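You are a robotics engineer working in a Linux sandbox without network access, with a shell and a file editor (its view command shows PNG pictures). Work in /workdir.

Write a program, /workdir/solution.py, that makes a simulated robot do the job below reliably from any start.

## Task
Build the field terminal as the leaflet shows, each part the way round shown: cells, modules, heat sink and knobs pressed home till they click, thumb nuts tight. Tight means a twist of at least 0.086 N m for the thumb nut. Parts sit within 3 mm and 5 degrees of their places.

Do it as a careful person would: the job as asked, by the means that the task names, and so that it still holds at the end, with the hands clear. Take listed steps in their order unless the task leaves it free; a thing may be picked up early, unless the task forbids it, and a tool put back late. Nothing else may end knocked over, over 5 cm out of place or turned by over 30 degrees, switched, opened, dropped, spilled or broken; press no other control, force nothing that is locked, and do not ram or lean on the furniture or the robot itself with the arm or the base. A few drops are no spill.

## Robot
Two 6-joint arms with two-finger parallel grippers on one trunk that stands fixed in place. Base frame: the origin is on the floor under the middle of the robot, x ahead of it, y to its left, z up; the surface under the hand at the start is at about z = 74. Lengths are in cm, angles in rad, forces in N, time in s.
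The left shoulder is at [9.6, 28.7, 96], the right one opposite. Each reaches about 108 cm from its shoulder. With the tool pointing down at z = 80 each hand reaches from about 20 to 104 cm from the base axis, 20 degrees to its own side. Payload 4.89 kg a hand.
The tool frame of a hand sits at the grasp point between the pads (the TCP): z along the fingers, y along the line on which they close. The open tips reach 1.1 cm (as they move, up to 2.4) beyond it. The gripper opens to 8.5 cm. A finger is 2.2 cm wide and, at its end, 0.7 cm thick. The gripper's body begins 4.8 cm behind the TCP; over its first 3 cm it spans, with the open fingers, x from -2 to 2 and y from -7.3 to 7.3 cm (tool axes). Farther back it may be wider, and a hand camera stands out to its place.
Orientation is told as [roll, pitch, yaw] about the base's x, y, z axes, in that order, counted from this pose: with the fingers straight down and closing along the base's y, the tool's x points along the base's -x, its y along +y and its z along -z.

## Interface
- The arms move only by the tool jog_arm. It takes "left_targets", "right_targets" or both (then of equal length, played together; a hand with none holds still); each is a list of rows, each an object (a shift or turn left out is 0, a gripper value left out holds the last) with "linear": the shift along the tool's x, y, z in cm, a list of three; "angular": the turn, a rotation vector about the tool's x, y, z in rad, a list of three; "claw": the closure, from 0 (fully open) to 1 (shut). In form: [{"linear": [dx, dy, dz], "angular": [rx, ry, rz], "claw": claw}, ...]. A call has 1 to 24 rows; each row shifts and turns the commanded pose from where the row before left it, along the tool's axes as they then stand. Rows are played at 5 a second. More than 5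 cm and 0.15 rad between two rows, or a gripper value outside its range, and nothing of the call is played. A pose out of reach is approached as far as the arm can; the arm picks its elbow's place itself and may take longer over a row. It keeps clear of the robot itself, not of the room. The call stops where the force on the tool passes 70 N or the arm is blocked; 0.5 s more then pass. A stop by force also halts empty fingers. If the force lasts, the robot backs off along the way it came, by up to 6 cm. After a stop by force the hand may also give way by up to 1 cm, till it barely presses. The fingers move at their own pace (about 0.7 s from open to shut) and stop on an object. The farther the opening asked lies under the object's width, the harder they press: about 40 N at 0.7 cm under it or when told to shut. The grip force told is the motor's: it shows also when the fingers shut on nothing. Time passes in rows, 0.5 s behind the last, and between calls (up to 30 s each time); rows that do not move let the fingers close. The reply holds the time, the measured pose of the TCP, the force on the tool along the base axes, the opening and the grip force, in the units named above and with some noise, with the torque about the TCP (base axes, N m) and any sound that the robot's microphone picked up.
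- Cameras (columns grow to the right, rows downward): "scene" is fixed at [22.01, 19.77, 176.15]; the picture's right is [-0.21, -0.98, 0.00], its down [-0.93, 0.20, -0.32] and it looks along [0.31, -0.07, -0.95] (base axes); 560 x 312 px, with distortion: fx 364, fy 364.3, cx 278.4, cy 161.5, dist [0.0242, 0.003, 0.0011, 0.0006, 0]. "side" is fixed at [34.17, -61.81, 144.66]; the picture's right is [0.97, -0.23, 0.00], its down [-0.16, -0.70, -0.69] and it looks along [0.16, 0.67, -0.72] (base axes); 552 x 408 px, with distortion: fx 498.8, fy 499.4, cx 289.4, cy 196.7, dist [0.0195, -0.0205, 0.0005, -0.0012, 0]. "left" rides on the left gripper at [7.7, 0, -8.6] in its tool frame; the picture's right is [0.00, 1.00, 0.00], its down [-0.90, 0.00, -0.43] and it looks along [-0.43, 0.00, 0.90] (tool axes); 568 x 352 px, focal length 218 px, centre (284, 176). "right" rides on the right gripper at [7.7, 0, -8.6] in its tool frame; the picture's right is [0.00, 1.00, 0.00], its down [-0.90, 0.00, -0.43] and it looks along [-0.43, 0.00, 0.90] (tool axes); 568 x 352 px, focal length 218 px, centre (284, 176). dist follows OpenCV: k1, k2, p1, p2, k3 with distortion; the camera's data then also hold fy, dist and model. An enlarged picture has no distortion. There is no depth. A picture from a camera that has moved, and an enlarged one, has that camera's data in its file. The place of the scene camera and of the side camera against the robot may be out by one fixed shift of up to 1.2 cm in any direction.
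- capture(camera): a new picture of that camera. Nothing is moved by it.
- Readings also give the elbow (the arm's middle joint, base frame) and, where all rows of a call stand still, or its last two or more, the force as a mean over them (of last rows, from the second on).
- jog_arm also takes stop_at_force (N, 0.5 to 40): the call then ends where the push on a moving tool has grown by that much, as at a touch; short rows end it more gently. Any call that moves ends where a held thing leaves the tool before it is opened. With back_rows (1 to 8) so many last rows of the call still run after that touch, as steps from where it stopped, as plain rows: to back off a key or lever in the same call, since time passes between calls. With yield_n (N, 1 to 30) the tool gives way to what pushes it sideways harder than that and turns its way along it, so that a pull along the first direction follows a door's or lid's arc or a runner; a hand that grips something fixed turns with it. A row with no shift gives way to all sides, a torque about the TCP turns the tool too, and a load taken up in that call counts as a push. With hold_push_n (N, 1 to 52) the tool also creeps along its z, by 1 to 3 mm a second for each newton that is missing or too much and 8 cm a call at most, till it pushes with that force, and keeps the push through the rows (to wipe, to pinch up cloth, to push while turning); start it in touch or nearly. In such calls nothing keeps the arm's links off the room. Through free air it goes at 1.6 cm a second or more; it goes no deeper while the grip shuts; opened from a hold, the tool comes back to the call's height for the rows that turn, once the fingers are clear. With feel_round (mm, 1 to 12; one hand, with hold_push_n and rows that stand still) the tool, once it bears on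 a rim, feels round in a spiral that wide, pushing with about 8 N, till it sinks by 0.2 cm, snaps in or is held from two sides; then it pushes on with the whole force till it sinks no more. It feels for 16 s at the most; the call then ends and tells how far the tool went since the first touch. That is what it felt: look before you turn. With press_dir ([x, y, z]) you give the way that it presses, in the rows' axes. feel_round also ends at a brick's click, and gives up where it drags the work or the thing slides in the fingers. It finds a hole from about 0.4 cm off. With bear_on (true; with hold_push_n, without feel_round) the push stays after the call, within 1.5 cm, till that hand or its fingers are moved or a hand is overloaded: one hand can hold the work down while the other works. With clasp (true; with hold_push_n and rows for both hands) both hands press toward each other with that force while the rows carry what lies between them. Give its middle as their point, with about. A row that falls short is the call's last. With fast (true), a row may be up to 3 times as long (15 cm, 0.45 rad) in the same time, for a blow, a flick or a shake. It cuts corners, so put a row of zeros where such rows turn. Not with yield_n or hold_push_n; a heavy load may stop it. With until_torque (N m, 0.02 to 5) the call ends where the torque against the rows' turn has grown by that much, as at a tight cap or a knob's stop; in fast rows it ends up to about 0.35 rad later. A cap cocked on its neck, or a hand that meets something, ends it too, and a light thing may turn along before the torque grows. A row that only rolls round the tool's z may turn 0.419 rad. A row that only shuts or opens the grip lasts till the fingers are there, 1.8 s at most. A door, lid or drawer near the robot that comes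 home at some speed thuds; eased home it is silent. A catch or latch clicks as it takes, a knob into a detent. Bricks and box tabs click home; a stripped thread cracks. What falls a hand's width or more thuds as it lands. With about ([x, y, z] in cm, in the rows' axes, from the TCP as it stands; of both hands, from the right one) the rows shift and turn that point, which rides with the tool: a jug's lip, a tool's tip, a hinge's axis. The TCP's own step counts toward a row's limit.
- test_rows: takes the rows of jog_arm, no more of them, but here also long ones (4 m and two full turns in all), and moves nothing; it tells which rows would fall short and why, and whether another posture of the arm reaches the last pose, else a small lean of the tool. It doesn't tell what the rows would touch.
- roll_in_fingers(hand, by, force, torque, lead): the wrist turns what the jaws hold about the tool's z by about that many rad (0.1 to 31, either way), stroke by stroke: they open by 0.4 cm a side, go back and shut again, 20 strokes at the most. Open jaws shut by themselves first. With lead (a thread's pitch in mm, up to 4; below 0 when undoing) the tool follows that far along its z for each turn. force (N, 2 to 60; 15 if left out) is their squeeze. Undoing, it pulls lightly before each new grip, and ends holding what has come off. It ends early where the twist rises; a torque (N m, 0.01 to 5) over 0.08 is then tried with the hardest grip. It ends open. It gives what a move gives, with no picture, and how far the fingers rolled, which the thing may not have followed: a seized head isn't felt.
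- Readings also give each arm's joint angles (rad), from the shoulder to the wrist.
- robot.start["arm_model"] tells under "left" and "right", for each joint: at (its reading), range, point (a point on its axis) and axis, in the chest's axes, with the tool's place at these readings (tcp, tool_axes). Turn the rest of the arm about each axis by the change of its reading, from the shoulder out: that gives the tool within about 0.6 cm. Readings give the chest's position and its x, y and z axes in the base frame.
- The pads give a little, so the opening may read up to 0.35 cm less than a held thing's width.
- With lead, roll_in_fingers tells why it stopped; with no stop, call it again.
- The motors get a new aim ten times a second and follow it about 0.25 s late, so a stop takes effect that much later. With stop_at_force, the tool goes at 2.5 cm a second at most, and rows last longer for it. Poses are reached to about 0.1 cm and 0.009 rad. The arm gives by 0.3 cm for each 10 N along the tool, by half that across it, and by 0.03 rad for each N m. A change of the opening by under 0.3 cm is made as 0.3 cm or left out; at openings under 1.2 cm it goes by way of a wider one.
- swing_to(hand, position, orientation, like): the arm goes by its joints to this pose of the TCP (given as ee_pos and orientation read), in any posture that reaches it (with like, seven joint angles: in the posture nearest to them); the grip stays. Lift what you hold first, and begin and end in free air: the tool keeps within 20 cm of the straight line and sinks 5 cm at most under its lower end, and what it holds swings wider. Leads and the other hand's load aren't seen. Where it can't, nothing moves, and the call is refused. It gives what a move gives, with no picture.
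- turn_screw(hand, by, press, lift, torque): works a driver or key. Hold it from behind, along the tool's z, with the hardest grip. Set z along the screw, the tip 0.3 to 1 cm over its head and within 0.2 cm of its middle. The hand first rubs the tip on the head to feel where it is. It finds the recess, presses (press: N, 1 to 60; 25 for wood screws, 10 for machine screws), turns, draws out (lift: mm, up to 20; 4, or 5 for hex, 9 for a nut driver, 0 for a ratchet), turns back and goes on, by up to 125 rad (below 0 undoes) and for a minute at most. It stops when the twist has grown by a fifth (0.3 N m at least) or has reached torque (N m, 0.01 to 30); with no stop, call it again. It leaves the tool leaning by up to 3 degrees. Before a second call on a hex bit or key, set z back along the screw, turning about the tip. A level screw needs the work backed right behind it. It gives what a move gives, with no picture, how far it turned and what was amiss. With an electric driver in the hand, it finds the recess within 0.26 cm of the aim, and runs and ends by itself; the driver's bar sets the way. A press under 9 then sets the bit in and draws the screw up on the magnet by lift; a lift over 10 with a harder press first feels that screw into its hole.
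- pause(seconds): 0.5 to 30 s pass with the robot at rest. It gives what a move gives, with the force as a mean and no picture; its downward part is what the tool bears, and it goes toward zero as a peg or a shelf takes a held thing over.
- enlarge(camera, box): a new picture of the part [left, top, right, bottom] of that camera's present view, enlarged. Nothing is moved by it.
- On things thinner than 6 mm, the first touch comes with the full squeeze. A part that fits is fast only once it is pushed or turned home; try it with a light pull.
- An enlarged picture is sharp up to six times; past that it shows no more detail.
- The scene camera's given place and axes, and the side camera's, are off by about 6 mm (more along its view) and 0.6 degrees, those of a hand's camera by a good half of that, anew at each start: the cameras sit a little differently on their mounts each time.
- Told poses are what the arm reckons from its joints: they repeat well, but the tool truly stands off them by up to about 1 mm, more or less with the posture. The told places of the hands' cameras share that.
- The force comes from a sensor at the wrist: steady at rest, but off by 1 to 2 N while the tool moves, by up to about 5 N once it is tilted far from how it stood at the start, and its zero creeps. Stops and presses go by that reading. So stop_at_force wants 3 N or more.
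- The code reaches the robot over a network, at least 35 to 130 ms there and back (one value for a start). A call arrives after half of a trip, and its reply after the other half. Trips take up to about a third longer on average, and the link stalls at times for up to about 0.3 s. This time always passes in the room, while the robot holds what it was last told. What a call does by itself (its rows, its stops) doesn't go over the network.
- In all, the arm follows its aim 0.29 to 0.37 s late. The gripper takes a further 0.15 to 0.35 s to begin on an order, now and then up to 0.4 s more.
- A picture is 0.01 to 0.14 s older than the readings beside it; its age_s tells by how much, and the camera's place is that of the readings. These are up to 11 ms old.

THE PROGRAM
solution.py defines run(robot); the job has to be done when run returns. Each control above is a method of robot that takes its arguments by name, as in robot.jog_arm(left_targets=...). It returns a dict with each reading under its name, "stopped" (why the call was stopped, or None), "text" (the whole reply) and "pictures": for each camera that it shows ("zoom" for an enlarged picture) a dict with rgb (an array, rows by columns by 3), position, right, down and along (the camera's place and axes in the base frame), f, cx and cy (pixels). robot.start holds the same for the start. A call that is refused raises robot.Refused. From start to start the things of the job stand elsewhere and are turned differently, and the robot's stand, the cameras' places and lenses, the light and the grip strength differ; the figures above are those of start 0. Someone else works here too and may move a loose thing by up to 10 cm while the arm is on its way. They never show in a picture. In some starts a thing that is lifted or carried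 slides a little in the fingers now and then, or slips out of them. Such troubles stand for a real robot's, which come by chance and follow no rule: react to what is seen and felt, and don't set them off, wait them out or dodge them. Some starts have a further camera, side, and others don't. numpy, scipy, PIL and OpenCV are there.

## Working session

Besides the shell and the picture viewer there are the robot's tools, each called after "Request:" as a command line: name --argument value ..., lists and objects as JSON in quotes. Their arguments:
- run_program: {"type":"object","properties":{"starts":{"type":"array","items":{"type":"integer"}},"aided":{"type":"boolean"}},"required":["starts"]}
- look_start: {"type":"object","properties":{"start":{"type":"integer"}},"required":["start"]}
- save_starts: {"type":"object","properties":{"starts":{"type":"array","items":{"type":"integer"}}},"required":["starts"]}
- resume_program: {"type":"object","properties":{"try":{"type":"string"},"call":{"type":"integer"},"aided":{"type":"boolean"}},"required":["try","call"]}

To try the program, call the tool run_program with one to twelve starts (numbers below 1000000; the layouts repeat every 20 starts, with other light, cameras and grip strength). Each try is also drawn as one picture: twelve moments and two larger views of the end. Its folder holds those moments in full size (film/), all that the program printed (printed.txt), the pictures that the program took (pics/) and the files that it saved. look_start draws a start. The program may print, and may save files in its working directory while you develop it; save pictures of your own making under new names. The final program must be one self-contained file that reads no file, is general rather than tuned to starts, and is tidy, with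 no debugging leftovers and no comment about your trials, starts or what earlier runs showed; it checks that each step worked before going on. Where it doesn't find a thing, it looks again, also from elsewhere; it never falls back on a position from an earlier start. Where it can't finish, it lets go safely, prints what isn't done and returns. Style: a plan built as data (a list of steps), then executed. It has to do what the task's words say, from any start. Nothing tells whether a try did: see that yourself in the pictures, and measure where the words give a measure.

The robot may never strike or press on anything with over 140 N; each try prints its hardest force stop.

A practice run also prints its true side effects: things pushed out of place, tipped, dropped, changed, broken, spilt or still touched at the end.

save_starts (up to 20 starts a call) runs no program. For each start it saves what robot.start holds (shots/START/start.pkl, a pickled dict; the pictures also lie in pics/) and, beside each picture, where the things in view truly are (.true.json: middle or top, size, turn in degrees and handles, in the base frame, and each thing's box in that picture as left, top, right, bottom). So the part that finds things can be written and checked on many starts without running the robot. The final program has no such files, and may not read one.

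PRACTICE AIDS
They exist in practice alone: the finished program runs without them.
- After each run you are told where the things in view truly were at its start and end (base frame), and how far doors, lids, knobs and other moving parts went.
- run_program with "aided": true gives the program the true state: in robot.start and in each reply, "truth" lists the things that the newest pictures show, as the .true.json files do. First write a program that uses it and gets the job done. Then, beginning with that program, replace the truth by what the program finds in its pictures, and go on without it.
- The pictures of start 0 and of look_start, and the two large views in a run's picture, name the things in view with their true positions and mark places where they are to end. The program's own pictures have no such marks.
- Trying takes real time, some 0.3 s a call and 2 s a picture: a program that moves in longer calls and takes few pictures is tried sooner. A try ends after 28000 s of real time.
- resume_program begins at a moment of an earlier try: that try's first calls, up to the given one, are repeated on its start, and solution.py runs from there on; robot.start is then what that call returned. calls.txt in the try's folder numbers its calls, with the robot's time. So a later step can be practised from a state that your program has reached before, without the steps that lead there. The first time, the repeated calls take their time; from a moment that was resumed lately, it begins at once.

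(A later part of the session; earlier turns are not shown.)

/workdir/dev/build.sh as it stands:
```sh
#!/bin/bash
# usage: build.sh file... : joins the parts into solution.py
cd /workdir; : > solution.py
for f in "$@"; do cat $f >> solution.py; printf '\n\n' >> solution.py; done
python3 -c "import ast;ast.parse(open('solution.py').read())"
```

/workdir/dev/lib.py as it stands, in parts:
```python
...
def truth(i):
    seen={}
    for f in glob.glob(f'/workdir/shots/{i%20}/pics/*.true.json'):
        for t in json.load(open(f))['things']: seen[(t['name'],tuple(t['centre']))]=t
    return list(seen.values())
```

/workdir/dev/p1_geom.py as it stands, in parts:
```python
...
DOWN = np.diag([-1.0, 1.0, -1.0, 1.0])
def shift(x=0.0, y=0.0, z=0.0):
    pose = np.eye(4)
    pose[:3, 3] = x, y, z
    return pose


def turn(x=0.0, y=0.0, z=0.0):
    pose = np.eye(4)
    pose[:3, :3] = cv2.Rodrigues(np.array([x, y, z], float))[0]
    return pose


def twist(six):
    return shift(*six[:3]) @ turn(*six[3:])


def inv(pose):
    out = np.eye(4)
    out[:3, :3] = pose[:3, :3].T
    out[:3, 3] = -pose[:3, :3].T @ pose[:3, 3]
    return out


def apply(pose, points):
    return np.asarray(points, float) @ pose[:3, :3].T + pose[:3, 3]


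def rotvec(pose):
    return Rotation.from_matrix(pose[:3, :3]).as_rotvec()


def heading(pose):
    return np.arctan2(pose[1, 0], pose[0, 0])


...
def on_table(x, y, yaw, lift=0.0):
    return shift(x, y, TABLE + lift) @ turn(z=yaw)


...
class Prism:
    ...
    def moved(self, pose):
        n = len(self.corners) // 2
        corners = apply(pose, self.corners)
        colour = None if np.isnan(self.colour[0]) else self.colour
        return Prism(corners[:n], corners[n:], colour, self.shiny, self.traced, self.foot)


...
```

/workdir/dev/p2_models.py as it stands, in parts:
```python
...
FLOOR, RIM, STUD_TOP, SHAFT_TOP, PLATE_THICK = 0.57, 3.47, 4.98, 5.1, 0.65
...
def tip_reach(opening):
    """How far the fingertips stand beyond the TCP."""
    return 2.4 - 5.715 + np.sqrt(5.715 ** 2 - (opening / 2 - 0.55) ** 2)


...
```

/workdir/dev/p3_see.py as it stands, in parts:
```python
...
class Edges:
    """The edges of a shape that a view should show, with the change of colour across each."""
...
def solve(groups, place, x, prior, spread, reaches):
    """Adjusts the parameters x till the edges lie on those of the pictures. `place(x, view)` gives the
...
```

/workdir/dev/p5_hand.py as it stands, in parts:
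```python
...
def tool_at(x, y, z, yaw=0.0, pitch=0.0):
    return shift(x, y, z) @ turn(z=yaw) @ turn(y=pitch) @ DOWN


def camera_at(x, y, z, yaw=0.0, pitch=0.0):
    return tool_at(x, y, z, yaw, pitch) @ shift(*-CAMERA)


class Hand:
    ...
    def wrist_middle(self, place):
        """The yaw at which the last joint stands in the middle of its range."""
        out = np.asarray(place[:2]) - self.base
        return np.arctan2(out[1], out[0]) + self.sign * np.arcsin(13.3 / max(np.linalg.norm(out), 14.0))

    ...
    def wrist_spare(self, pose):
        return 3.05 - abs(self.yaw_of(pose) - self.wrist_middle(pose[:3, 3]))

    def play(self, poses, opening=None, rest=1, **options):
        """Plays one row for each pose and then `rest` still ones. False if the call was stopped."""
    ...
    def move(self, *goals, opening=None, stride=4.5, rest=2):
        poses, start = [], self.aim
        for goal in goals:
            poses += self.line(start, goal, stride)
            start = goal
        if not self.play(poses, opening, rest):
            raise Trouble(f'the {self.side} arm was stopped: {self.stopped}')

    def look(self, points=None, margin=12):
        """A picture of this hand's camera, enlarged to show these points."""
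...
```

```bash
cd /workdir; cat dev/p5_hand.py dev/x_collect.py dev/x_collect2.py dev/lib.py; cat /tmp/d.py /tmp/c.py
```

```text
# ----------------------------------------------------------------------------
# The hands
# ----------------------------------------------------------------------------

CAMERA = np.array([7.7, 0.0, -8.6])
CAMERA_TILT = 0.445
FULL_OPEN = 8.5


class Trouble(Exception):
    """A step did not go as planned."""


def tool_at(x, y, z, yaw=0.0, pitch=0.0):
    return shift(x, y, z) @ turn(z=yaw) @ turn(y=pitch) @ DOWN


def camera_at(x, y, z, yaw=0.0, pitch=0.0):
    return tool_at(x, y, z, yaw, pitch) @ shift(*-CAMERA)


class Hand:
    def __init__(self, robot, side):
        self.robot, self.side = robot, side
        self.sign = 1 if side == 'left' else -1
        self.base = np.array(robot.start['arm_model'][side]['point'][0][:2])
        self.mount = np.eye(4)
        self.read(robot.start)
        self.aim = self.pose

    def read(self, reply):
        self.pose = shift(*reply[self.side + '_ee_pos'])
        self.pose[:3, :3] = Rotation.from_euler('xyz', reply[self.side + '_orientation']).as_matrix() @ DOWN[:3, :3]
        self.force = np.array(reply[self.side + '_ft_force'])
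        self.moment = np.array(reply[self.side + '_moment'])
        self.opening = reply[self.side + '_grip_width']
        self.squeeze = reply[self.side + '_gripper_force']
        self.stopped, self.text = reply['stopped'], reply['text']

    def wrist_middle(self, place):
        """The yaw at which the last joint stands in the middle of its range."""
        out = np.asarray(place[:2]) - self.base
        return np.arctan2(out[1], out[0]) + self.sign * np.arcsin(13.3 / max(np.linalg.norm(out), 14.0))

    def yaw_of(self, pose):
        middle = self.wrist_middle(pose[:3, 3])
        return middle + wrap(heading(pose @ DOWN) - middle)

    def wrist_spare(self, pose):
        return 3.05 - abs(self.yaw_of(pose) - self.wrist_middle(pose[:3, 3]))

    def play(self, poses, opening=None, rest=1, **options):
        """Plays one row for each pose and then `rest` still ones. False if the call was stopped."""
        poses = list(poses) + [poses[-1] if len(poses) else self.aim] * rest
        for first in range(0, len(poses), 24):
            rows, last = [], self.aim
            for pose in poses[first:first + 24]:
                step, last = inv(last) @ pose, pose
                rows.append({'linear': step[:3, 3].round(5).tolist(), 'angular': rotvec(step).round(6).tolist()})
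            if opening is not None:
                rows[0]['claw'] = float(np.clip(1 - opening / FULL_OPEN, 0, 1))
            self.read(self.robot.jog_arm(**{self.side + '_targets': rows}, **options))
            if self.stopped:
                self.aim = self.pose
                return False
            self.aim = last
        return True

    def line(self, start, goal, stride=4.5):
        """Poses along a straight, eased move; the wrist turns the way that its range allows."""
        yaws = np.array([self.yaw_of(start), self.yaw_of(goal)])
        leans = np.array([rotvec(turn(z=-yaw) @ pose @ DOWN) for yaw, pose in zip(yaws, (start, goal))])
        swing = abs(yaws[1] - yaws[0]) + np.linalg.norm(leans[1] - leans[0])
        count = int(np.ceil(max(np.linalg.norm(goal[:3, 3] - start[:3, 3]) / stride, swing / 0.145, 1e-3)))
        pace = np.r_[0.3, 0.7, np.ones(count - 1), 0.7, 0.3] if count > 2 else np.ones(count)
        return [shift(*(start[:3, 3] + s * (goal[:3, 3] - start[:3, 3]))) @ turn(z=yaws[0] + s * (yaws[1] - yaws[0]))
                @ turn(*(leans[0] + s * (leans[1] - leans[0]))) @ DOWN for s in np.cumsum(pace) / pace.sum()]

    def move(self, *goals, opening=None, stride=4.5, rest=2):
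        poses, start = [], self.aim
        for goal in goals:
            poses += self.line(start, goal, stride)
            start = goal
        if not self.play(poses, opening, rest):
            raise Trouble(f'the {self.side} arm was stopped: {self.stopped}')

    def look(self, points=None, margin=12):
        """A picture of this hand's camera, enlarged to show these points."""
        if points is None:
            picture = self.robot.capture(camera=self.side)['pictures'][self.side]
        else:
            lens = self.pose @ shift(*CAMERA) @ turn(y=-CAMERA_TILT) @ turn(z=np.pi / 2) @ self.mount
            local = apply(inv(lens), points)
            pixels = (284, 176) + 218.2 * local[:, :2] / np.maximum(local[:, 2:], 1.0)
            return self.look_at_box(*(pixels.min(0) - margin), *(pixels.max(0) + margin))
        return View(picture, self.mount, [(gripper_shape(self.opening), self.pose)])

    def look_at_box(self, left, top, right, bottom):
        width = np.clip(max(right - left, (bottom - top) * 568 / 352), 95, 568)
        size = np.array([width, width * 352 / 568])
        corner = np.clip(np.array([left + right, top + bottom]) / 2 - size / 2, 0, (568, 352) - size)
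        area = [int(round(v)) for v in (*corner, *(corner + size))]
        picture = self.robot.enlarge(camera=self.side, box=area)['pictures']['zoom']
        return View(picture, self.mount, [(gripper_shape(self.opening), self.pose)])
import pickle,time
def pack(h,v): return dict(rgb=cv2.imencode('.png',v.rgb)[1],f=v.f,centre=v.centre,told=v.told,tool=h.pose,opening=h.opening,side=h.side)
def run(robot):
    L,R=Hand(robot,'left'),Hand(robot,'right'); out={}; t0=time.time()
    T=robot.start['truth']; case=[t for t in T if t['name']=='terminal case'][0]
    park=lambda h: h.move(tool_at(40,h.sign*52,106,0))
    for h,o,ys in ((R,L,(-28,5)),(L,R,(38,))):
        park(o)
        for y in ys:
            for x,cx in ((40,42),(62,62),(84,70))[::-1 if y==5 else 1]:
                h.move(camera_at(cx,y,113,0,CAMERA_TILT-0.384-np.arctan2(x-cx,39)))
                out[f's{x}_{y}']=pack(h,h.look_at_box(142,0,426,176))
    C=on_table(*case['centre'][:2],np.radians(case['yaw']))
    pts=apply(C,[(7*a,9.2*b,z) for a,b in CORNERS for z in (0,5)])
    for h,o in ((L,R),(R,L)):
        park(o); mid=h.wrist_middle(C[:3,3]); h.move(tool_at(C[0,3],C[1,3],100,0))
        for k,(yaw,pitch) in enumerate(((-2.36,0),(-.79,0),(.79,0),(2.36,0),(0.8,-.5),(-.8,.45))):
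            yaw+=mid; a=0.15-pitch; d=np.array([np.cos(yaw)*np.sin(a),np.sin(yaw)*np.sin(a),-np.cos(a)])
            h.move(camera_at(*(C[:3,3]+(0,0,2)-23*d),yaw,pitch))
            out[f'c{h.side}{k}']=pack(h,h.look(pts,0))
        h.move(tool_at(C[0,3],C[1,3],102,0))
    pickle.dump(out,open('data.pkl','wb')); print(time.time()-t0)
import pickle,time
def pack(h,v): return dict(rgb=cv2.imencode('.png',v.rgb)[1],f=v.f,centre=v.centre,told=v.told,tool=h.pose,opening=h.opening,side=h.side)
def run(robot):
    L,R=Hand(robot,'left'),Hand(robot,'right'); out={}; t0=time.time()
    park=lambda h: h.move(tool_at(40,h.sign*52,106,0))
    for h,o,ys in ((R,L,(-28,5)),(L,R,(38,))):
        park(o)
        for y in ys:
            for x,cx in ((38,38),(58,58),(78,69))[::-1 if y==5 else 1]:
                h.move(camera_at(cx,y,116,0,0.06-np.arctan2(x-cx,42)))
                out[f's{x}_{y}']=pack(h,h.look_at_box(114,0,454,211))
    pickle.dump(out,open('data.pkl','wb')); return
    C=on_table(*case['centre'][:2],np.radians(case['yaw']))
    pts=apply(C,[(7*a,9.2*b,z) for a,b in CORNERS for z in (0,5)])
    for h,o in ((L,R),(R,L)):
        park(o); mid=h.wrist_middle(C[:3,3]); h.move(tool_at(C[0,3],C[1,3],100,0))
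        for k,(yaw,pitch) in enumerate(((-2.36,0),(-.79,0),(.79,0),(2.36,0),(0.8,-.5),(-.8,.45))):
            yaw+=mid; a=0.15-pitch; d=np.array([np.cos(yaw)*np.sin(a),np.sin(yaw)*np.sin(a),-np.cos(a)])
            h.move(camera_at(*(C[:3,3]+(0,0,2)-23*d),yaw,pitch))
            out[f'c{h.side}{k}']=pack(h,h.look(pts,0))
        h.move(tool_at(C[0,3],C[1,3],102,0))
    pickle.dump(out,open('data.pkl','wb')); print(time.time()-t0)
import pickle,glob,os
_d=os.path.dirname(os.path.abspath(__file__))
for _f in sorted(glob.glob(_d+'/p[1-4]_*.py')): exec(compile(open(_f).read(),_f,'exec'))
np.set_printoptions(precision=3,suppress=True,linewidth=170)
from sheet import sheet
def pic(f): return list(pickle.load(open(f,'rb'))['pictures'].values())[0]
def draw(view,solids,pose,spacing=0.1,around=(),s=1):
    e=Edges(view,solids,pose,spacing,around); im=cv2.resize(view.rgb[:,:,::-1],None,fx=s,fy=s,interpolation=cv2.INTER_CUBIC)
    for p in view.project(apply(pose,e.points)): cv2.circle(im,tuple(np.round(((p+.5)*s-.5)*16).astype(int)),10,(255,0,255),-1,cv2.LINE_AA,4)
    return im
def fit_shape(build,P,free,pics,pose,mount=None,reaches=(.25,.15,.1,.06,.04,.04),spacing=.12,pose_sp=(1,1,1e-4,1e-4,1e-4,.2),psp=.15,m0=np.zeros(6)):
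    "refines shape parameters, the pose and (if not given) the camera mount"
    P=dict(P); m=m0 if mount is None else np.array(mount); P0=dict(P)
    for reach in reaches:
        S=build(P); V=np.vstack([s.corners for s in S]); dV=[]
        for k in free: dV.append((np.vstack([s.corners for s in build({**P,k:P[k]+1e-3})])-V)/1e-3)
        dV=np.array(dV).reshape(len(free),len(V),3); off=np.cumsum([0]+[len(s.corners) for s in S])
        E=np.vstack([s.edges[:,:2]+o for s,o in zip(S,off) if s.traced]); A,Bv=V[E[:,0]],V[E[:,1]]-V[E[:,0]]
        rows=[];rs=[];ws=[]
        for pc in pics:
            v=View(pc,twist(m)); g=Edges(v,S,pose,spacing)
            if not len(g.points): continue
            T=inv(v.pose)@pose; g.search(T,reach); r=g.misses(T); pts=g.points.copy()
            t=np.clip(((pts[:,None]-A)*Bv).sum(2)/(Bv*Bv).sum(1),0,1); d=np.linalg.norm(A+t[...,None]*Bv-pts[:,None],axis=2); e=d.argmin(1); t=t[np.arange(len(e)),e][:,None]
            J=[]
            for i in range(6): J.append((g.misses(T@twist(1e-4*np.eye(6)[i]))-r)/1e-4)
            for i in range(6): J.append((g.misses(inv(v.told@twist(m+1e-4*np.eye(6)[i]))@pose)-r)/1e-4)
            for dv in dV:
                g.points=pts+1e-4*(dv[E[e,0]]*(1-t)+dv[E[e,1]]*t); J.append((g.misses(T)-r)/1e-4)
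            rows.append(np.array(J).T);rs.append(r);ws.append(g.weight)
        J,r,w=np.vstack(rows),np.concatenate(rs),np.concatenate(ws)
        sp=np.r_[pose_sp,[.5,.5,.5,.01,.01,.01] if mount is None else [1e-5]*6,[psp]*len(free)]
        cur=np.r_[np.zeros(6),m if mount is None else np.zeros(6),[P[k]-P0[k] for k in free]]; st=np.zeros(len(sp))
        for width in np.linspace(.8,.25,8)*reach:
            mi=r+J@st; tr=w/(1+(mi/max(width,.015))**2)**2/.03**2
            N=J.T@(J*tr[:,None])+np.diag(sp**-2.); st-=np.linalg.solve(N,J.T@(tr*mi)+(cur+st)/sp**2)
        pose=pose@twist(st[:6]); m=m+st[6:12]
        for k,d in zip(free,st[12:]): P[k]+=d
    sd=np.sqrt(np.diag(np.linalg.inv(N)))
    print('inl',np.mean((np.abs(mi)<.025)&(w>.2)).round(2),'mad',np.median(np.abs(mi[w>.2])).round(4),'mount',m,'pose',pose[:3,3],np.degrees(heading(pose)).round(2))
    print(', '.join(f'{k}={P[k]:.3f}'+('?' if s>.02 else '') for k,s in zip(free,sd[12:])))
    return P,pose,m
import json
def unpack(d,mount=np.eye(4)):
    t=d['told']; p=dict(rgb=cv2.imdecode(d['rgb'],1),f=d['f'],cx=d['centre'][0]+.5,cy=d['centre'][1]+.5,position=t[:3,3],right=t[:3,0],down=t[:3,1],along=t[:3,2])
    v=View(p,mount,[(gripper_shape(d['opening']),d['tool'])]); v.tool=d['tool']; v.pic=p; return v
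def truth(i):
    seen={}
    for f in glob.glob(f'/workdir/shots/{i%20}/pics/*.true.json'):
        for t in json.load(open(f))['things']: seen[(t['name'],tuple(t['centre']))]=t
    return list(seen.values())
import sys,time; sys.path.insert(0,'/workdir/dev'); t0=time.time()
from lib import *
print('load',time.time()-t0)
K={'terminal case':CASE,'battery cell':CELL,'processor module':PROCESSOR,'radio module':RADIO,'heat sink':SINK,'round speaker':SPEAKER,'display unit':DISPLAY,'keyboard unit':KEYBOARD,'face plate':PLATE,'encoder knob':KNOB,'thumb nut':NUT}
st={n:[[],[],[],[],0] for n in K}
for f in sorted(glob.glob('/workdir/runs/00[78]_start*/data.pkl')):
    i=int(f.split('start')[1].split('/')[0]); D=pickle.load(open(f,'rb')); V=[unpack(d) for k,d in D.items() if k[0]=='s']; T=truth(i)
    for n,k in K.items():
        t0=time.time(); S=k.sightings(V); st[n][4]+=time.time()-t0; used=set()
        for t in [t for t in T if t['name']==n]:
            c=[(j,s,p) for j,(s,p) in enumerate(S) if np.hypot(*(p[:2]-t['centre'][:2]))<1.8]
            if not c: print('missed',i,n,t['centre']); continue
            j,s,p=c[0]; used.add(j); st[n][0].append((round(float(s),2),i)); st[n][2].append(np.hypot(*(p[:2]-t['centre'][:2])))
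            st[n][3].append(abs(np.degrees(wrap(p[2]-np.radians(t['yaw']),k.period))) if k.period else 0)
        st[n][1]+=[(round(float(s),2),i,int(p[0]),int(p[1])) for j,(s,p) in enumerate(S) if j not in used]
for n,(a,b,e,y,t) in st.items(): print(n,'true',sorted(a)[:3],'false',sorted(b)[::-1][:4],'err',np.max(e).round(2),np.max(y).round(1),'t',round(t/16,2))
import sys; sys.path.insert(0,'/workdir/dev')
from lib import *
import time
S=case_shape()
for i in range(4):
    D=pickle.load(open(f'runs/007_start{i}/data.pkl','rb')); c=[t for t in truth(i) if t['name']=='terminal case'][0]
    for side in('left','right'):
      for use in (range(6),range(4)):
        t0=time.time()
        x=np.r_[np.zeros(6),c['centre'][:2],np.radians(c['yaw'])]; x0=x.copy()
        place=lambda x,v: inv(v.told@twist(x[:6]))@on_table(*x[6:])
        for reaches in((1.2,.8,.5),(.3,.2,.1,.06)):
            V=[unpack(D[f'c{side}{k}'],twist(x[:6])) for k in use]
            G=[Edges(v,S,on_table(*x[6:]),.3) for v in V]
            x,q=solve(G,place,x,x0,np.array([.5]*3+[.01]*3+[2,2,.2]),reaches)
        per=[]
        for g in G:
            y,_=solve([g],lambda y,v: inv(v.pose@inv(v.pose)@v.told@twist(x[:6]))@shift(*y[:3])@on_table(*x[6:])@turn(z=y[3]),np.zeros(4),np.zeros(4),np.ones(4),(.15,.08,.05)); per.append((y*[100,100,100,1000]).round().astype(int).tolist())
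        m=np.eye(4); m[:3,:3]=(turn(y=-.445)@turn(z=np.pi/2))[:3,:3]
        print(i,side[0],'tool t',m[:3,:3]@x[:3],'r',x[3:6]*1000,'case',(x-x0)[6:8],round(q,2),str(per).replace(' ',''),round(time.time()-t0,1))
```

View /workdir/start0/pics/000_scene.png

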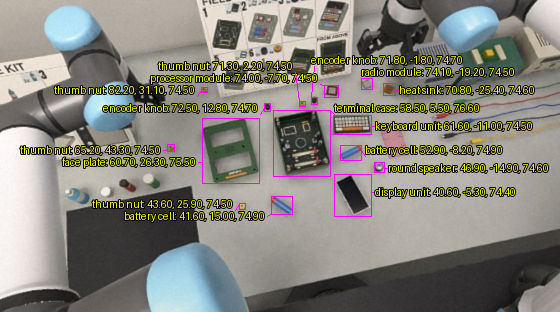

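```bash
cd /workdir; cat dev/sheet.py; python3 - <<'E'
import sys; sys.path.insert(0,'dev')
from lib import *
for t in truth(0): print(t['name'],t['centre'],t['size'],t['yaw'])
E
```

```text
import sys,pickle,cv2,numpy as np
def load(f):
    if f.endswith('.pkl'):
        r=pickle.load(open(f,'rb')); p=r['pictures'] if 'pictures' in r else {'a':r}
        return list(p.values())[0]['rgb'][:,:,::-1]
    return cv2.imread(f)
def sheet(ims,cols,out='/tmp/a.jpg',flip=True,scale=1):
    h=max(i.shape[0] for i in ims);w=max(i.shape[1] for i in ims);o=[]
    for i in ims:
        t=np.zeros((h,w,3),np.uint8); t[:i.shape[0],:i.shape[1]]=i[::-1,::-1] if flip else i; o.append(t)
    while len(o)%cols:o.append(o[0]*0)
    m=np.vstack([np.hstack(o[k:k+cols]) for k in range(0,len(o),cols)])
    if scale!=1:m=cv2.resize(m,None,fx=scale,fy=scale,interpolation=cv2.INTER_AREA if scale<1 else cv2.INTER_CUBIC)
    cv2.imwrite(out,m,[cv2.IMWRITE_JPEG_QUALITY,92] if out.endswith('jpg') else [])
if __name__=='__main__':
    sheet([load(f) for f in sys.argv[3:]],int(sys.argv[1]),scale=float(sys.argv[2]))
terminal case [58.5, 5.5, 76.6] [13.1, 17.5, 5.1] -90.0
round speaker [46.9, -14.9, 74.6] [2.6, 2.6, 1.3] -105.0
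keyboard unit [61.6, -11.0, 74.5] [10.8, 5.4, 1.1] -99.0
display unit [40.6, -5.3, 74.4] [10.8, 5.4, 0.8] -166.0
face plate [60.7, 26.3, 75.5] [13.1, 17.5, 0.7] -87.0
battery cell [52.9, -8.2, 74.9] [6.5, 1.8, 1.8] -75.0
battery cell [41.6, 15.0, 74.9] [6.5, 1.8, 1.8] 43.0
processor module [74.0, -7.7, 74.5] [4.2, 3.2, 1.0] -110.0
heat sink [70.8, -25.4, 74.6] [2.6, 2.6, 1.2] 144.0
radio module [74.1, -19.2, 74.5] [2.4, 3.2, 1.1] -80.0
thumb nut [82.2, 31.1, 74.5] [1.6, 1.6, 1.1] 59.0
thumb nut [43.6, 25.9, 74.5] [1.6, 1.6, 1.1] -79.0
thumb nut [65.2, 43.3, 74.5] [1.6, 1.6, 1.1] -82.0
thumb nut [71.3, 2.2, 74.5] [1.6, 1.6, 1.1] -48.0
encoder knob [71.8, -1.8, 74.7] [1.8, 1.8, 1.4] 62.0
encoder knob [72.5, 12.8, 74.7] [1.8, 1.8, 1.4] -3.0
```

```bash
cd /workdir; cat > dev/x_rec.py <<'E'
import pickle, time, traceback
class Recorder:
    def __init__(self, robot):
        self.robot, self.start, self.Refused, self.log = robot, robot.start, robot.Refused, []
        self.n = 0; self.t = 0
    def __getattr__(self, name):
        def call(**k):
            r = getattr(self.robot, name)(**k); self.n += 1; self.t = r.get('time_s', self.t)
            s = dict(r); s['pictures'] = {c: {**p, 'rgb': cv2.imencode('.png', p['rgb'])[1]} for c, p in r.get('pictures', {}).items()}
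            self.log.append((name, k, s))
            for line in r['text'].split('\n'):
                if any(w in line.lower() for w in ('sound', 'click', 'thud', 'crack', 'heard')): note('   HEARD', line[:200])
            return r
        return call
    def save(self):
        s = {k: v for k, v in self.start.items() if k != 'pictures'}
        pickle.dump((s, self.log), open('log.pkl', 'wb'))
REC = None
np.set_printoptions(precision=3, suppress=True, linewidth=200)
def note(*a):
    print(f'[{REC.n} {REC.t:.0f}s]' if REC else '', *[round(float(v), 3) if isinstance(v, (float, np.floating)) else v for v in a])
def six(p): return np.r_[p[:3, 3], rotvec(p)]
_run = run
def run(robot):
    global REC
    REC = Recorder(robot)
    try: _run(REC)
    except Exception: traceback.print_exc(); print(traceback.format_exc()[-900:])
    finally: REC.save()
E
cat > dev/x_mech.py <<'E'
TRUE_NAME = {'case': 'terminal case', 'cell': 'battery cell', 'speaker': 'round speaker', 'display': 'display unit',
             'keyboard': 'keyboard unit', 'knob': 'encoder knob'}
class Step:
    def __init__(self, kind, seat, width, grips, tip, entry, at=(0, 0), lean=0.0, gap=0.5):
        self.kind, self.seat, self.width, self.grips, self.tip, self.entry, self.at, self.lean, self.gap = kind, shift(*seat), width, grips, tip, entry, at, lean, gap
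Q = np.pi / 2
PLAN = [Step(RADIO, (2.8, 4.8, FLOOR), 2.4, (Q, -Q), 0.2, 0.37),
        Step(PROCESSOR, (-2.3, 4.8, FLOOR), 3.2, (0, 2 * Q), 0.2, 0.37),
        Step(CELL, (0, -6.2, 0.66), 1.82, (0, 2 * Q), 0.6, 1.27, lean=-0.2),
        Step(CELL, (0, -3.1, 0.66), 1.82, (0, 2 * Q), 0.6, 1.27, lean=-0.2),
        Step(SPEAKER, (0, 0.3, FLOOR), 2.6, (Q, -Q), 0.65, 0.5),
        Step(SINK, (-1.99, 4.8, FLOOR + 0.74), 2.6, (0, Q, -Q, 2 * Q), 0.45, 0.28),
        Step(DISPLAY, (0, 4.1, 2.65), 5.4, (0, 2 * Q), 0.2, 0.5),
        Step(KEYBOARD, (0, -4.1, 2.65), 5.4, (0, 2 * Q), 0.2, 0.5),
        Step(PLATE, (0, 0, RIM), 3.63, (0, 2 * Q), 0.3, 1.6, at=(0, 0.085))]

def bounds(kind, pose, pad=0.0):
    return apply(pose, kind.look.bounds + pad * np.sign(kind.look.bounds - kind.look.bounds.mean(0)))

def fit(views, solids, pose, spread, rounds, spacing, around=(), pivot=np.eye(4)):
    x = np.zeros(6)
    def at(x): return pose @ pivot @ twist(x) @ inv(pivot)
    for reaches in rounds:
        groups = [Edges(v, solids, at(x), spacing, around) for v in views]
        x, share = solve(groups, lambda x, v: inv(v.pose) @ at(x), x, np.zeros(6), np.array(spread), reaches)
    return at(x), share

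def calibrate(hand, case):
    points = bounds(CASE, case, 0.5); views = []
    middle = hand.wrist_middle(case[:3, 3]); hand.move(tool_at(*case[:2, 3], 100))
    for yaw, pitch in ((-2.36, 0), (-.79, 0), (.79, 0), (2.36, 0), (0.8, -.5), (-.8, .45)):
        yaw += middle; a = 0.15 - pitch
        d = np.array([np.cos(yaw) * np.sin(a), np.sin(yaw) * np.sin(a), -np.cos(a)])
        hand.move(camera_at(*(case[:3, 3] + (0, 0, 2) - 23 * d), yaw, pitch)); views.append(hand.look(points, 0))
    x = x0 = np.r_[np.zeros(6), case[:2, 3], heading(case)]
    for reaches in ((1.2, .8, .5), (.3, .2, .1, .06)):
        for v in views: v.pose = v.told @ twist(x[:6])
        groups = [Edges(v, CASE.solids, on_table(*x[6:]), .3) for v in views]
        x, share = solve(groups, lambda x, v: inv(v.told @ twist(x[:6])) @ on_table(*x[6:]), x, x0, np.array([.5] * 3 + [.01] * 3 + [2, 2, .2]), reaches)
    hand.mount = twist(x[:6]); note('calibrated', hand.side, x, share)
    hand.move(tool_at(*case[:2, 3], 100))
    return on_table(*x[6:])

def run(robot):
    L, R = Hand(robot, 'left'), Hand(robot, 'right')
    T = [dict(t) for t in robot.start['truth']]
    def true(kind):
        t = [t for t in T if t['name'] == TRUE_NAME.get(kind.name, kind.name)][0]; T.remove(t)
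        return on_table(*t['centre'][:2], np.radians(t['yaw']), kind.lift)
    park = lambda h: h.move(tool_at(40, h.sign * 52, 106))
    case = true(CASE); park(L); h = R
    case = calibrate(h, case); built = list(CASE.solids)
    for step in PLAN:
        kind = step.kind; pose = true(kind); note('=====', kind.name)
        def grip(g): return shift(*step.at, step.tip + tip_reach(step.width)) @ turn(z=g) @ DOWN
        seat = step.seat @ shift(z=0.91) @ turn(x=step.lean) @ shift(z=-0.91)
        g = max(step.grips, key=lambda g: min(h.wrist_spare(pose @ grip(g)), h.wrist_spare(case @ seat @ grip(g)) + 1))
        G = grip(g)
        up = lambda p, d: shift(z=d) @ p
        level = lambda p, z: shift(z=z - p[2, 3]) @ p
        h.move(level(h.aim, 90), up(pose @ G @ shift(x=-5), 11), opening=min(step.width + 2.5, 8.5))
        v1 = h.look(bounds(kind, pose, 0.6))
        p1, q = fit([v1], kind.solids, pose, (1, 1, .01, 1e-4, 1e-4, .2 if kind.period else 1e-4), ((.5, .3), (.2, .1, .06)), .1)
        note('top look', six(inv(pose) @ p1), q); pose = p1
        h.move(up(pose @ G, 3), rest=0); h.move(pose @ G, stride=0.7)
        v2 = h.look(bounds(kind, pose, 0.3))
        p2, q = fit([v1, v2], kind.solids, pose, (1, 1, .2, 1e-4, 1e-4, .2 if kind.period else 1e-4), ((.2, .1, .06),), .1)
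        note('two looks', six(inv(pose) @ p2), q, 'force', h.force); pose = p2
        h.play([], opening=step.width - 1.0, rest=4)
        note('shut', h.opening, h.squeeze, h.force)
        held = inv(h.pose) @ pose; note('held before', six(G @ held))
        def in_hand(held, spread, around=()):
            v = h.look(bounds(kind, h.pose @ held, 0.3))
            out = []
            for sp in spread:
                p, q = fit([v], kind.solids, h.pose @ held, sp, ((.3, .2), (.15, .1, .06)), .08, around)
                out.append(inv(h.pose) @ p); note('  in hand', six(G @ out[-1]), q)
            return out[-1]
        yawsp = .1 if kind.period else 1e-4; rollsp = 1e-4 if kind is CELL else .05
        SP = [(.3, .3, .3, rollsp, .05, yawsp), (.3, .3, .02, min(rollsp, .005), .005, yawsp)]
        held = in_hand(held, SP)
        h.move(up(h.aim, 2), stride=0.7, rest=0); h.move(level(h.aim, 88))
        goal = case @ seat @ inv(held)
        h.move(level(goal, 88), up(goal, 6.2 - step.seat[2, 3]))
        for height in (step.entry + 0.5, None):
            held = in_hand(held, SP, [(built, case)])
            v = h.look(bounds(CASE, case), 0); v.clutter.append((kind.solids, h.pose @ held))
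            c, q = fit([v], built, case, (.5, .5, .2, .005, .005, .05), ((.4, .25), (.15, .1, .06)), .2)
            note('  case', six(inv(case) @ c), q); case = c
            goal = case @ seat @ inv(held)
            if height:
                ok = h.play(h.line(h.aim, up(goal, height), 0.5), rest=2, stop_at_force=8)
                note('low', h.stopped, h.force, 'err', (h.pose - goal)[:3, 3])
        for k in range(2):
            err = (h.pose - goal)[:3, 3] * (1, 1, 0); drift = (h.aim - h.pose)[:3, 3] * (1, 1, 0)
            aim = shift(*drift) @ up(goal, step.entry + 0.15)
            h.play([up(aim, .6), up(aim, .3), aim], rest=2); note('hop err', (h.pose - goal)[:3, 3], rotvec(h.pose @ inv(goal)))
            if np.hypot(*(h.pose - goal)[:2, 3]) < 0.025: break
        h.play(h.line(h.aim, up(h.aim, -step.entry - 0.35), 0.12), rest=0, stop_at_force=5)
        note('touch', h.stopped, h.force, 'err', (h.pose - goal)[:3, 3])
        if kind in (RADIO,): print(h.text)
        h.look(bounds(kind, case @ seat, 1.5))
        if kind not in (DISPLAY, KEYBOARD, PLATE):
            for force in (8, 16, 24):
                h.play([], rest=6, hold_push_n=force); note('push', force, h.stopped, h.force, 'err', (h.pose - goal)[:3, 3])
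                if 'click' in h.text: break
            if kind is RADIO: print(h.text)
        h.aim = h.pose
        h.play([], opening=step.width + step.gap, rest=4); note('open', h.opening, h.force, 'err', (h.pose - goal)[:3, 3])
        h.move(h.aim @ shift(z=-3), stride=0.7, rest=0); h.move(up(goal, 9))
        v = h.look(bounds(CASE, case), 0)
        c, q = fit([v], built, case, (.5, .5, .2, .005, .005, .05), ((.4, .25), (.15, .1, .06)), .2, [(kind.solids, case @ step.seat)])
        note('  case after', six(inv(case) @ c), q); case = c
        v = h.look(bounds(kind, case @ step.seat, .5))
        p, q = fit([v], kind.solids, case @ step.seat, SP[0], ((.3, .2), (.15, .1, .06)), .08, [(built, case)])
        note('  seated', six(inv(case @ step.seat) @ p), q)
        built += [s.moved(step.seat) for s in kind.solids]
    h.move(shift(z=10) @ h.aim)
E
dev/build.sh dev/p[1-5]_*.py dev/x_mech.py dev/x_rec.py
```

```text
(no output)
```

Request:
run_program --starts '[0]' --aided true

```text
start 0: the program ran to its end; ended at 243 s after 153 calls; force stops 1, the hardest at 86 N; side effects: rig supply is still touched; picture: runs/009_start0/film.png
truly, at the start (base frame, cm): terminal case middle [58.5, 5.5, 76.6], turned -90.0 degrees; round speaker middle [46.9, -14.9, 74.6], turned -105.0 degrees; keyboard unit middle [61.6, -11.0, 74.5], turned -99.0 degrees; display unit middle [40.6, -5.3, 74.4], turned -166.0 degrees; face plate middle [60.7, 26.3, 75.5], turned -87.0 degrees; battery cell middle [52.9, -8.2, 74.9], turned -75.0 degrees; battery cell middle [41.6, 15.0, 74.9], turned 43.0 degrees; processor module middle [74.0, -7.7, 74.5], turned -110.0 degrees; heat sink middle [70.8, -25.4, 74.6], turned 144.0 degrees; radio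 module middle [74.1, -19.2, 74.5], turned -80.0 degrees; thumb nut middle [82.2, 31.1, 74.5], turned 59.0 degrees; thumb nut middle [43.6, 25.9, 74.5], turned -79.0 degrees; thumb nut middle [65.2, 43.3, 74.5], turned -82.0 degrees; thumb nut middle [71.3, 2.2, 74.5], turned -48.0 degrees; encoder knob middle [71.8, -1.8, 74.7], turned 62.0 degrees; encoder knob middle [72.5, 12.8, 74.7], turned -3.0 degrees
truly, at the end (base frame, cm): terminal case middle [58.2, 5.5, 76.6], turned -89.0 degrees; round speaker middle [58.6, 5.5, 75.2], turned -89.0 degrees; keyboard unit middle [61.6, -11.0, 74.5], turned -99.0 degrees; display unit middle [40.6, -5.3, 74.4], turned -166.0 degrees; face plate middle [60.7, 26.3, 75.5], turned -87.0 degrees; battery cell middle [52.0, 5.4, 75.7], turned -90.0 degrees; battery cell middle [55.1, 5.4, 75.8], turned -89.0 degrees; processor module middle [63.0, 7.8, 75.1], turned -89.0 degrees; heat sink middle [70.8, -25.4, 74.6], turned 144.0 degrees; radio module middle [63.1, 2.7, 75.1], turned -89.0 degrees; thumb nut middle [82.2, 31.1, 74.5], turned 59.0 degrees; thumb nut middle [43.6, 25.9, 74.5], turned -79.0 degrees; thumb nut middle [65.2, 43.3, 74.5], turned -82.0 degrees; thumb nut middle [71.3, 2.2, 74.5], turned -48.0 degrees; encoder knob middle [71.8, -1.8, 74.7], turned 62.0 degrees; encoder knob middle [72.5, 12.8, 74.7], turned -3.0 degrees
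012 -0.    -0.004] 0.992
[135 216s]   case [-0.026 -0.034  0.007 -0.001 -0.001 -0.   ] 0.899
[136 220s] low stopped in row 13 (right hand): the force on the tool changed by as much as was asked; the commanded pose now lies on the row's line, as far along as the tool got [ 0.5 -0.5  0.7] err [-0.198  0.069  0.502]
[137 220s]   in hand [ 0.013  0.145  0.704  0.064 -0.007 -0.004] 0.929
[137 220s]   in hand [ 0.008  0.169  0.648  0.014 -0.001 -0.004] 0.977
[138 220s]   case [-0.008  0.011  0.014  0.001  0.    -0.001] 0.884
[139 222s] hop err [-0.047 -0.091  0.604] [0.005 0.003 0.003]
[140 223s] hop err [0.053 0.029 0.674] [0.005 0.003 0.003]
[141 226s] touch stopped in row 8 (right hand): the force on the tool changed by as much as was asked; the commanded pose now lies on the row's line, as far along as the tool got [0.7 0.1 0.3] err [0.053 0.009 0.484]
[143 228s] push 8 None [-1.5 -1.2  6.9] err [0.053 0.019 0.474]
[144 229s] push 16 None [-3.7 -2.6 15.6] err [0.053 0.029 0.464]
[145 231s] push 24 None [-6.1 -4.2 24. ] err [0.053 0.029 0.464]
[146 234s] open 3.16 [0.3 0.1 0. ] err [0.053 0.029 0.474]
[149 238s]   case after [ 0.019  0.029 -0.013  0.    -0.    -0.   ] 0.897
[150 238s]   seated [-0.009  0.07  -0.035 -0.007  0.001 -0.   ] 0.886
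[150 238s] ===== heat sink
[152 242s] top look [ 0.032 -0.024 -0.002 -0.     0.     0.006] 0.929
Traceback (most recent call last):
  File "solution.py", line 853, in run
    try: _run(REC)
         ~~~~^^^^^
  File "solution.py", line 771, in run
    h.move(up(pose @ G, 3), rest=0); h.move(pose @ G, stride=0.7)
    ~~~~~~^^^^^^^^^^^^^^^^^^^^^^^^^
  File "solution.py", line 685, in move
    raise Trouble(f'the {self.side} arm was stopped: {self.stopped}')
<run_path>.Trouble: the right arm was stopped: stopped in row 6 (right hand): the force on the tool passed its limit at 86 N (the readings are from after the stop); the commanded pose is now the measured one
Traceback (most recent call last):
  File "solution.py", line 853, in run
    try: _run(REC)
         ~~~~^^^^^
  File "solution.py", line 771, in run
    h.move(up(pose @ G, 3), rest=0); h.move(pose @ G, stride=0.7)
    ~~~~~~^^^^^^^^^^^^^^^^^^^^^^^^^
  File "solution.py", line 685, in move
    raise Trouble(f'the {self.side} arm was stopped: {self.stopped}')
<run_path>.Trouble: the right arm was stopped: stopped in row 6 (right hand): the force on the tool passed its limit at 86 N (the readings are from after the stop); the commanded pose is now the measured one
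```

```bash
cd /workdir; sed 's/stopped in row \([0-9]*\) (right hand): the force on the tool changed.*tool got/STOP\1/' runs/009_start0/printed.txt | head -130
```

```text
[14 32s] calibrated right [ 0.288  0.423 -0.018 -0.007 -0.    -0.002 58.471  5.508 -1.573] 0.903
[15 36s] ===== radio module
[17 40s] top look [-0.014  0.008  0.001 -0.    -0.     0.005] 0.996
[20 45s] two looks [ 0.001 -0.004  0.006 -0.    -0.    -0.   ] 0.931 force [-0.5 -1.   0.2]
[21 47s] shut 2.4 34.6 [-0.5 -1.2  0.6]
[21 47s] held before [ 0.121 -0.083 -0.059 -0.005 -0.002 -0.005]
[22 47s]   in hand [ 0.059 -0.09  -0.111 -0.017 -0.014 -0.024] 0.802
[22 47s]   in hand [ 0.053 -0.139 -0.053 -0.006 -0.002 -0.015] 0.925
[26 55s]   in hand [ 0.009 -0.215  0.085 -0.017  0.002 -0.01 ] 0.956
[26 55s]   in hand [ 0.009 -0.122 -0.041 -0.005 -0.002 -0.013] 0.951
[27 55s]   case [-0.02   0.003  0.004 -0.002 -0.     0.001] 0.929
[28 59s] low None [ 0.  -0.6  0.8] err [-0.005  0.074  0.958]
[29 59s]   in hand [ 0.036 -0.148  0.034  0.001 -0.007 -0.012] 0.987
[29 59s]   in hand [ 0.032 -0.112 -0.025  0.    -0.003 -0.011] 0.964
[30 59s]   case [ 0.021 -0.008  0.012  0.001 -0.001 -0.   ] 0.93
[31 61s] hop err [ 0.074 -0.03   0.584] [ 0.003  0.001 -0.   ]
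[32 62s] hop err [-0.036 -0.01   0.634] [ 0.003  0.001 -0.   ]
[33 65s] touch None [-0.4 -0.9  5. ] err [0.004 0.    0.144]
time_s: 64.9
left_ee_pos: [40.01, 52.03, 106.01]
left_orientation: [0.0, 0.0, 0.002]
left_ft_force: [0.4, 0.3, -0.3]
left_moment: [-0.03, 0.05, 0.0]
left_grip_width: 8.52
left_gripper_force: 0.0
left_joint angles: [-0.674, -0.386, 0.0, 2.089, 1.702, 1.571, -0.674]
left_elbow: [-6.12, 31.52, 135.4]
right_ee_pos: [63.38, 2.73, 77.32]
right_orientation: [0.004, 0.0, 0.009]
right_ft_force: [-0.4, -0.9, 5.0]
right_moment: [0.08, 0.02, -0.01]
right_grip_width: 2.4
right_gripper_force: 34.7
right_joint angles: [0.476, 0.801, 0.0, 1.431, 2.232, 1.567, 0.468]
right_elbow: [32.79, -27.39, 125.6]
right joints allow a turn about the tool's z of: [2.443, -3.491]
chest position: [-0.01, 0.0, 96.0]
chest axes: [[1.0, 0.0, 0.0001], [0.0, 1.0, 0.0], [-0.0001, 0.0, 1.0]]
[35 67s] push 8 None [-1.6 -2.2  8.9] err [0.044 0.03  0.144]
[36 69s] push 16 None [-1.4 -3.2 15.2] err [0.054 0.03  0.124]
[37 71s]    HEARD heard: snap
[37 71s] push 24 None [-6.3 -4.4 23.8] err [0.014 0.01  0.024]
time_s: 70.8
left_ee_pos: [39.96, 52.02, 106.04]
left_orientation: [0.0, 0.0, 0.002]
left_ft_force: [0.2, 0.5, -0.5]
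left_mean force: [0.34, 0.53, -0.22]
left_moment: [-0.06, 0.03, 0.01]
left_grip_width: 8.52
left_gripper_force: 0.0
left_joint angles: [-0.674, -0.386, 0.0, 2.089, 1.702, 1.571, -0.674]
left_elbow: [-6.12, 31.52, 135.4]
right_ee_pos: [63.39, 2.74, 77.2]
right_orientation: [0.002, -0.002, 0.009]
right_ft_force: [-6.3, -4.4, 23.8]
right_mean force: [-5.52, -4.56, 22.35]
right_moment: [-0.09, 0.09, 0.0]
right_grip_width: 2.4
right_gripper_force: 34.5
right_joint angles: [0.476, 0.805, 0.0, 1.428, 2.234, 1.571, 0.468]
right_elbow: [32.91, -27.3, 125.51]
right joints allow a turn about the tool's z of: [2.443, -3.491]
chest position: [-0.05, -0.01, 96.0]
chest axes: [[1.0, 0.0, 0.0006], [0.0, 1.0, 0.0001], [-0.0006, -0.0001, 1.0]]
heard: snap
[38 73s] open 2.88 [-0.2 -0.5  0.5] err [0.014 0.01  0.034]
[41 77s]   case after [-0.029 -0.009 -0.011  0.     0.001 -0.   ] 0.911
[42 77s]   seated [ 0.008 -0.044  0.168 -0.01  -0.009 -0.   ] 0.988
[42 77s] ===== processor module
[44 81s] top look [ 0.07  -0.019 -0.001  0.     0.    -0.003] 0.939
[47 86s] two looks [-0.001  0.012 -0.008  0.    -0.     0.001] 0.904 force [-0.7 -1.8  8.3]
[48 88s] shut 3.2 34.6 [-2.8 -0.1 16. ]
[48 88s] held before [ 0.092 -0.001  0.233  0.    -0.002 -0.003]
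[49 88s]   in hand [ 0.101  0.042  0.228  0.004 -0.003 -0.001] 0.745
[49 88s]   in hand [ 0.102  0.04   0.231  0.    -0.003 -0.001] 0.742
[53 96s]   in hand [ 0.018  0.047  0.106 -0.     0.014  0.006] 0.7
[53 96s]   in hand [ 0.114  0.053  0.226  0.    -0.003  0.004] 0.72
[54 96s]   case [ 0.028  0.017  0.012  0.    -0.    -0.001] 0.829
[55 99s] low STOP14 [-0.4 -0.8  1.3] err [-0.028 -0.004  0.116]
[56 99s]   in hand [ 0.086  0.015  0.183  0.01   0.004 -0.006] 0.885
[56 99s]   in hand [ 0.119  0.019  0.226  0.001 -0.003 -0.001] 0.887
[57 99s]   case [ 0.017 -0.046 -0.008 -0.001 -0.001  0.   ] 0.875
[58 102s] hop err [-0.058 -0.006  0.549] [ 0.001  0.001 -0.001]
[59 103s] hop err [ 0.052 -0.016  0.549] [ 0.001  0.001 -0.001]
[60 105s] touch STOP7 [ 0.  -1.   1.4] err [ 0.032 -0.006  0.169]
[62 107s] push 8 None [-1.4 -2.   7.2] err [0.032 0.014 0.149]
[63 109s] push 16 None [-3.6 -3.3 15.1] err [0.032 0.044 0.129]
[64 111s]    HEARD heard: snap
[64 111s] push 24 None [-5.8 -5.  24. ] err [0.032 0.014 0.029]
[65 114s] open 3.68 [-0.4 -0.4  0.7] err [0.032 0.014 0.029]
[68 117s]   case after [-0.049  0.018 -0.009  0.001  0.002  0.   ] 0.817
[69 117s]   seated [-0.073  0.006 -0.133 -0.006  0.01  -0.   ] 0.789
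[69 117s] ===== cell
[71 120s] top look [ 0.032 -0.061 -0.002 -0.    -0.     0.   ] 0.942
[74 125s] two looks [-0.016 -0.006 -0.052  0.    -0.    -0.001] 0.927 force [-0.7 -1.   7.5]
[75 128s] shut 1.8 34.5 [-3.2  0.1 14. ]
[75 128s] held before [-0.001 -0.093  0.575  0.    -0.     0.002]
[76 128s]   in hand [-0.137  0.025  0.425 -0.     0.014 -0.005] 0.831
[76 128s]   in hand [-0.016  0.023  0.565  0.    -0.001 -0.003] 0.826
[80 135s]   in hand [ 0.155  0.017  0.784 -0.    -0.027 -0.006] 0.854
[80 135s]   in hand [-0.045  0.033  0.568  0.    -0.002 -0.005] 0.763
[81 135s]   case [ 0.04   0.039  0.022  0.001 -0.001  0.   ] 0.839
[82 138s] low None [-1.4  0.1  0.7] err [0.072 0.005 0.671]
[83 138s]   in hand [ 0.178  0.036  0.801 -0.    -0.02  -0.004] 0.898
[83 138s]   in hand [-0.024  0.033  0.577  0.     0.001 -0.007] 0.81
[84 138s]   case [ 0.07   0.     0.008  0.001 -0.002  0.005] 0.815
[85 140s] hop err [-0.004 -0.018  0.534] [ 0.005 -0.001 -0.006]
[86 142s] touch STOP7 [ 0.4 -1.  -1.6] err [ 0.026 -0.008  0.314]
[88 144s]    HEARD heard: snap
[88 144s] push 8 None [ 0.  -3.5  8.7] err [-0.054  0.022  0.074]
[89 146s] push 16 None [ 1.1 -2.  14.9] err [-0.064  0.012  0.064]
[90 148s] push 24 None [-1.5 -3.8 24.3] err [-0.064  0.012  0.064]
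[91 150s] open 2.32 [ 1.8 -0.4  1.4] err [-0.014  0.012  0.104]
[94 154s]   case after [ 0.043 -0.189 -0.004 -0.001  0.001  0.006] 0.863
[95 154s]   seated [-0.253  0.005 -0.252  0.     0.05  -0.013] 0.849
[95 154s] ===== cell
[97 158s] top look [-0.029 -0.036 -0.001  0.     0.    -0.002] 0.835
[100 163s] two looks [-0.002 -0.006 -0.106 -0.    -0.    -0.003] 0.861 force [ 0.5 -2.6  5. ]
[101 165s] shut 1.8 30.8 [ 0.7 -0.6 11.6]
[101 165s] held before [ 0.11  -0.067  0.522  0.    -0.005 -0.007]
[102 165s]   in hand [ 0.214 -0.063  0.36  -0.    -0.031 -0.006] 0.77
[102 165s]   in hand [ 0.116 -0.067  0.512  0.    -0.003 -0.004] 0.776
[107 176s]   in hand [-0.065 -0.021  0.83   0.     0.067 -0.002] 0.926
[107 176s]   in hand [ 0.145 -0.015  0.51   0.    -0.002 -0.012] 0.718
[108 176s]   case [-0.051 -0.043 -0.033 -0.001  0.003  0.001] 0.889
[109 180s] low None [ 0.2 -0.3  0.1] err [-0.184 -0.016  0.693]
[110 180s]   in hand [-0.001  0.034  0.742  0.     0.039 -0.009] 0.992
[110 180s]   in hand [ 0.151  0.013  0.516  0.    -0.002 -0.006] 0.736
[111 180s]   case [-0.016  0.043  0.023 -0.     0.001 -0.002] 0.852
[112 182s] hop err [-0.049  0.01   0.55 ] [-0.008  0.004  0.001]
```

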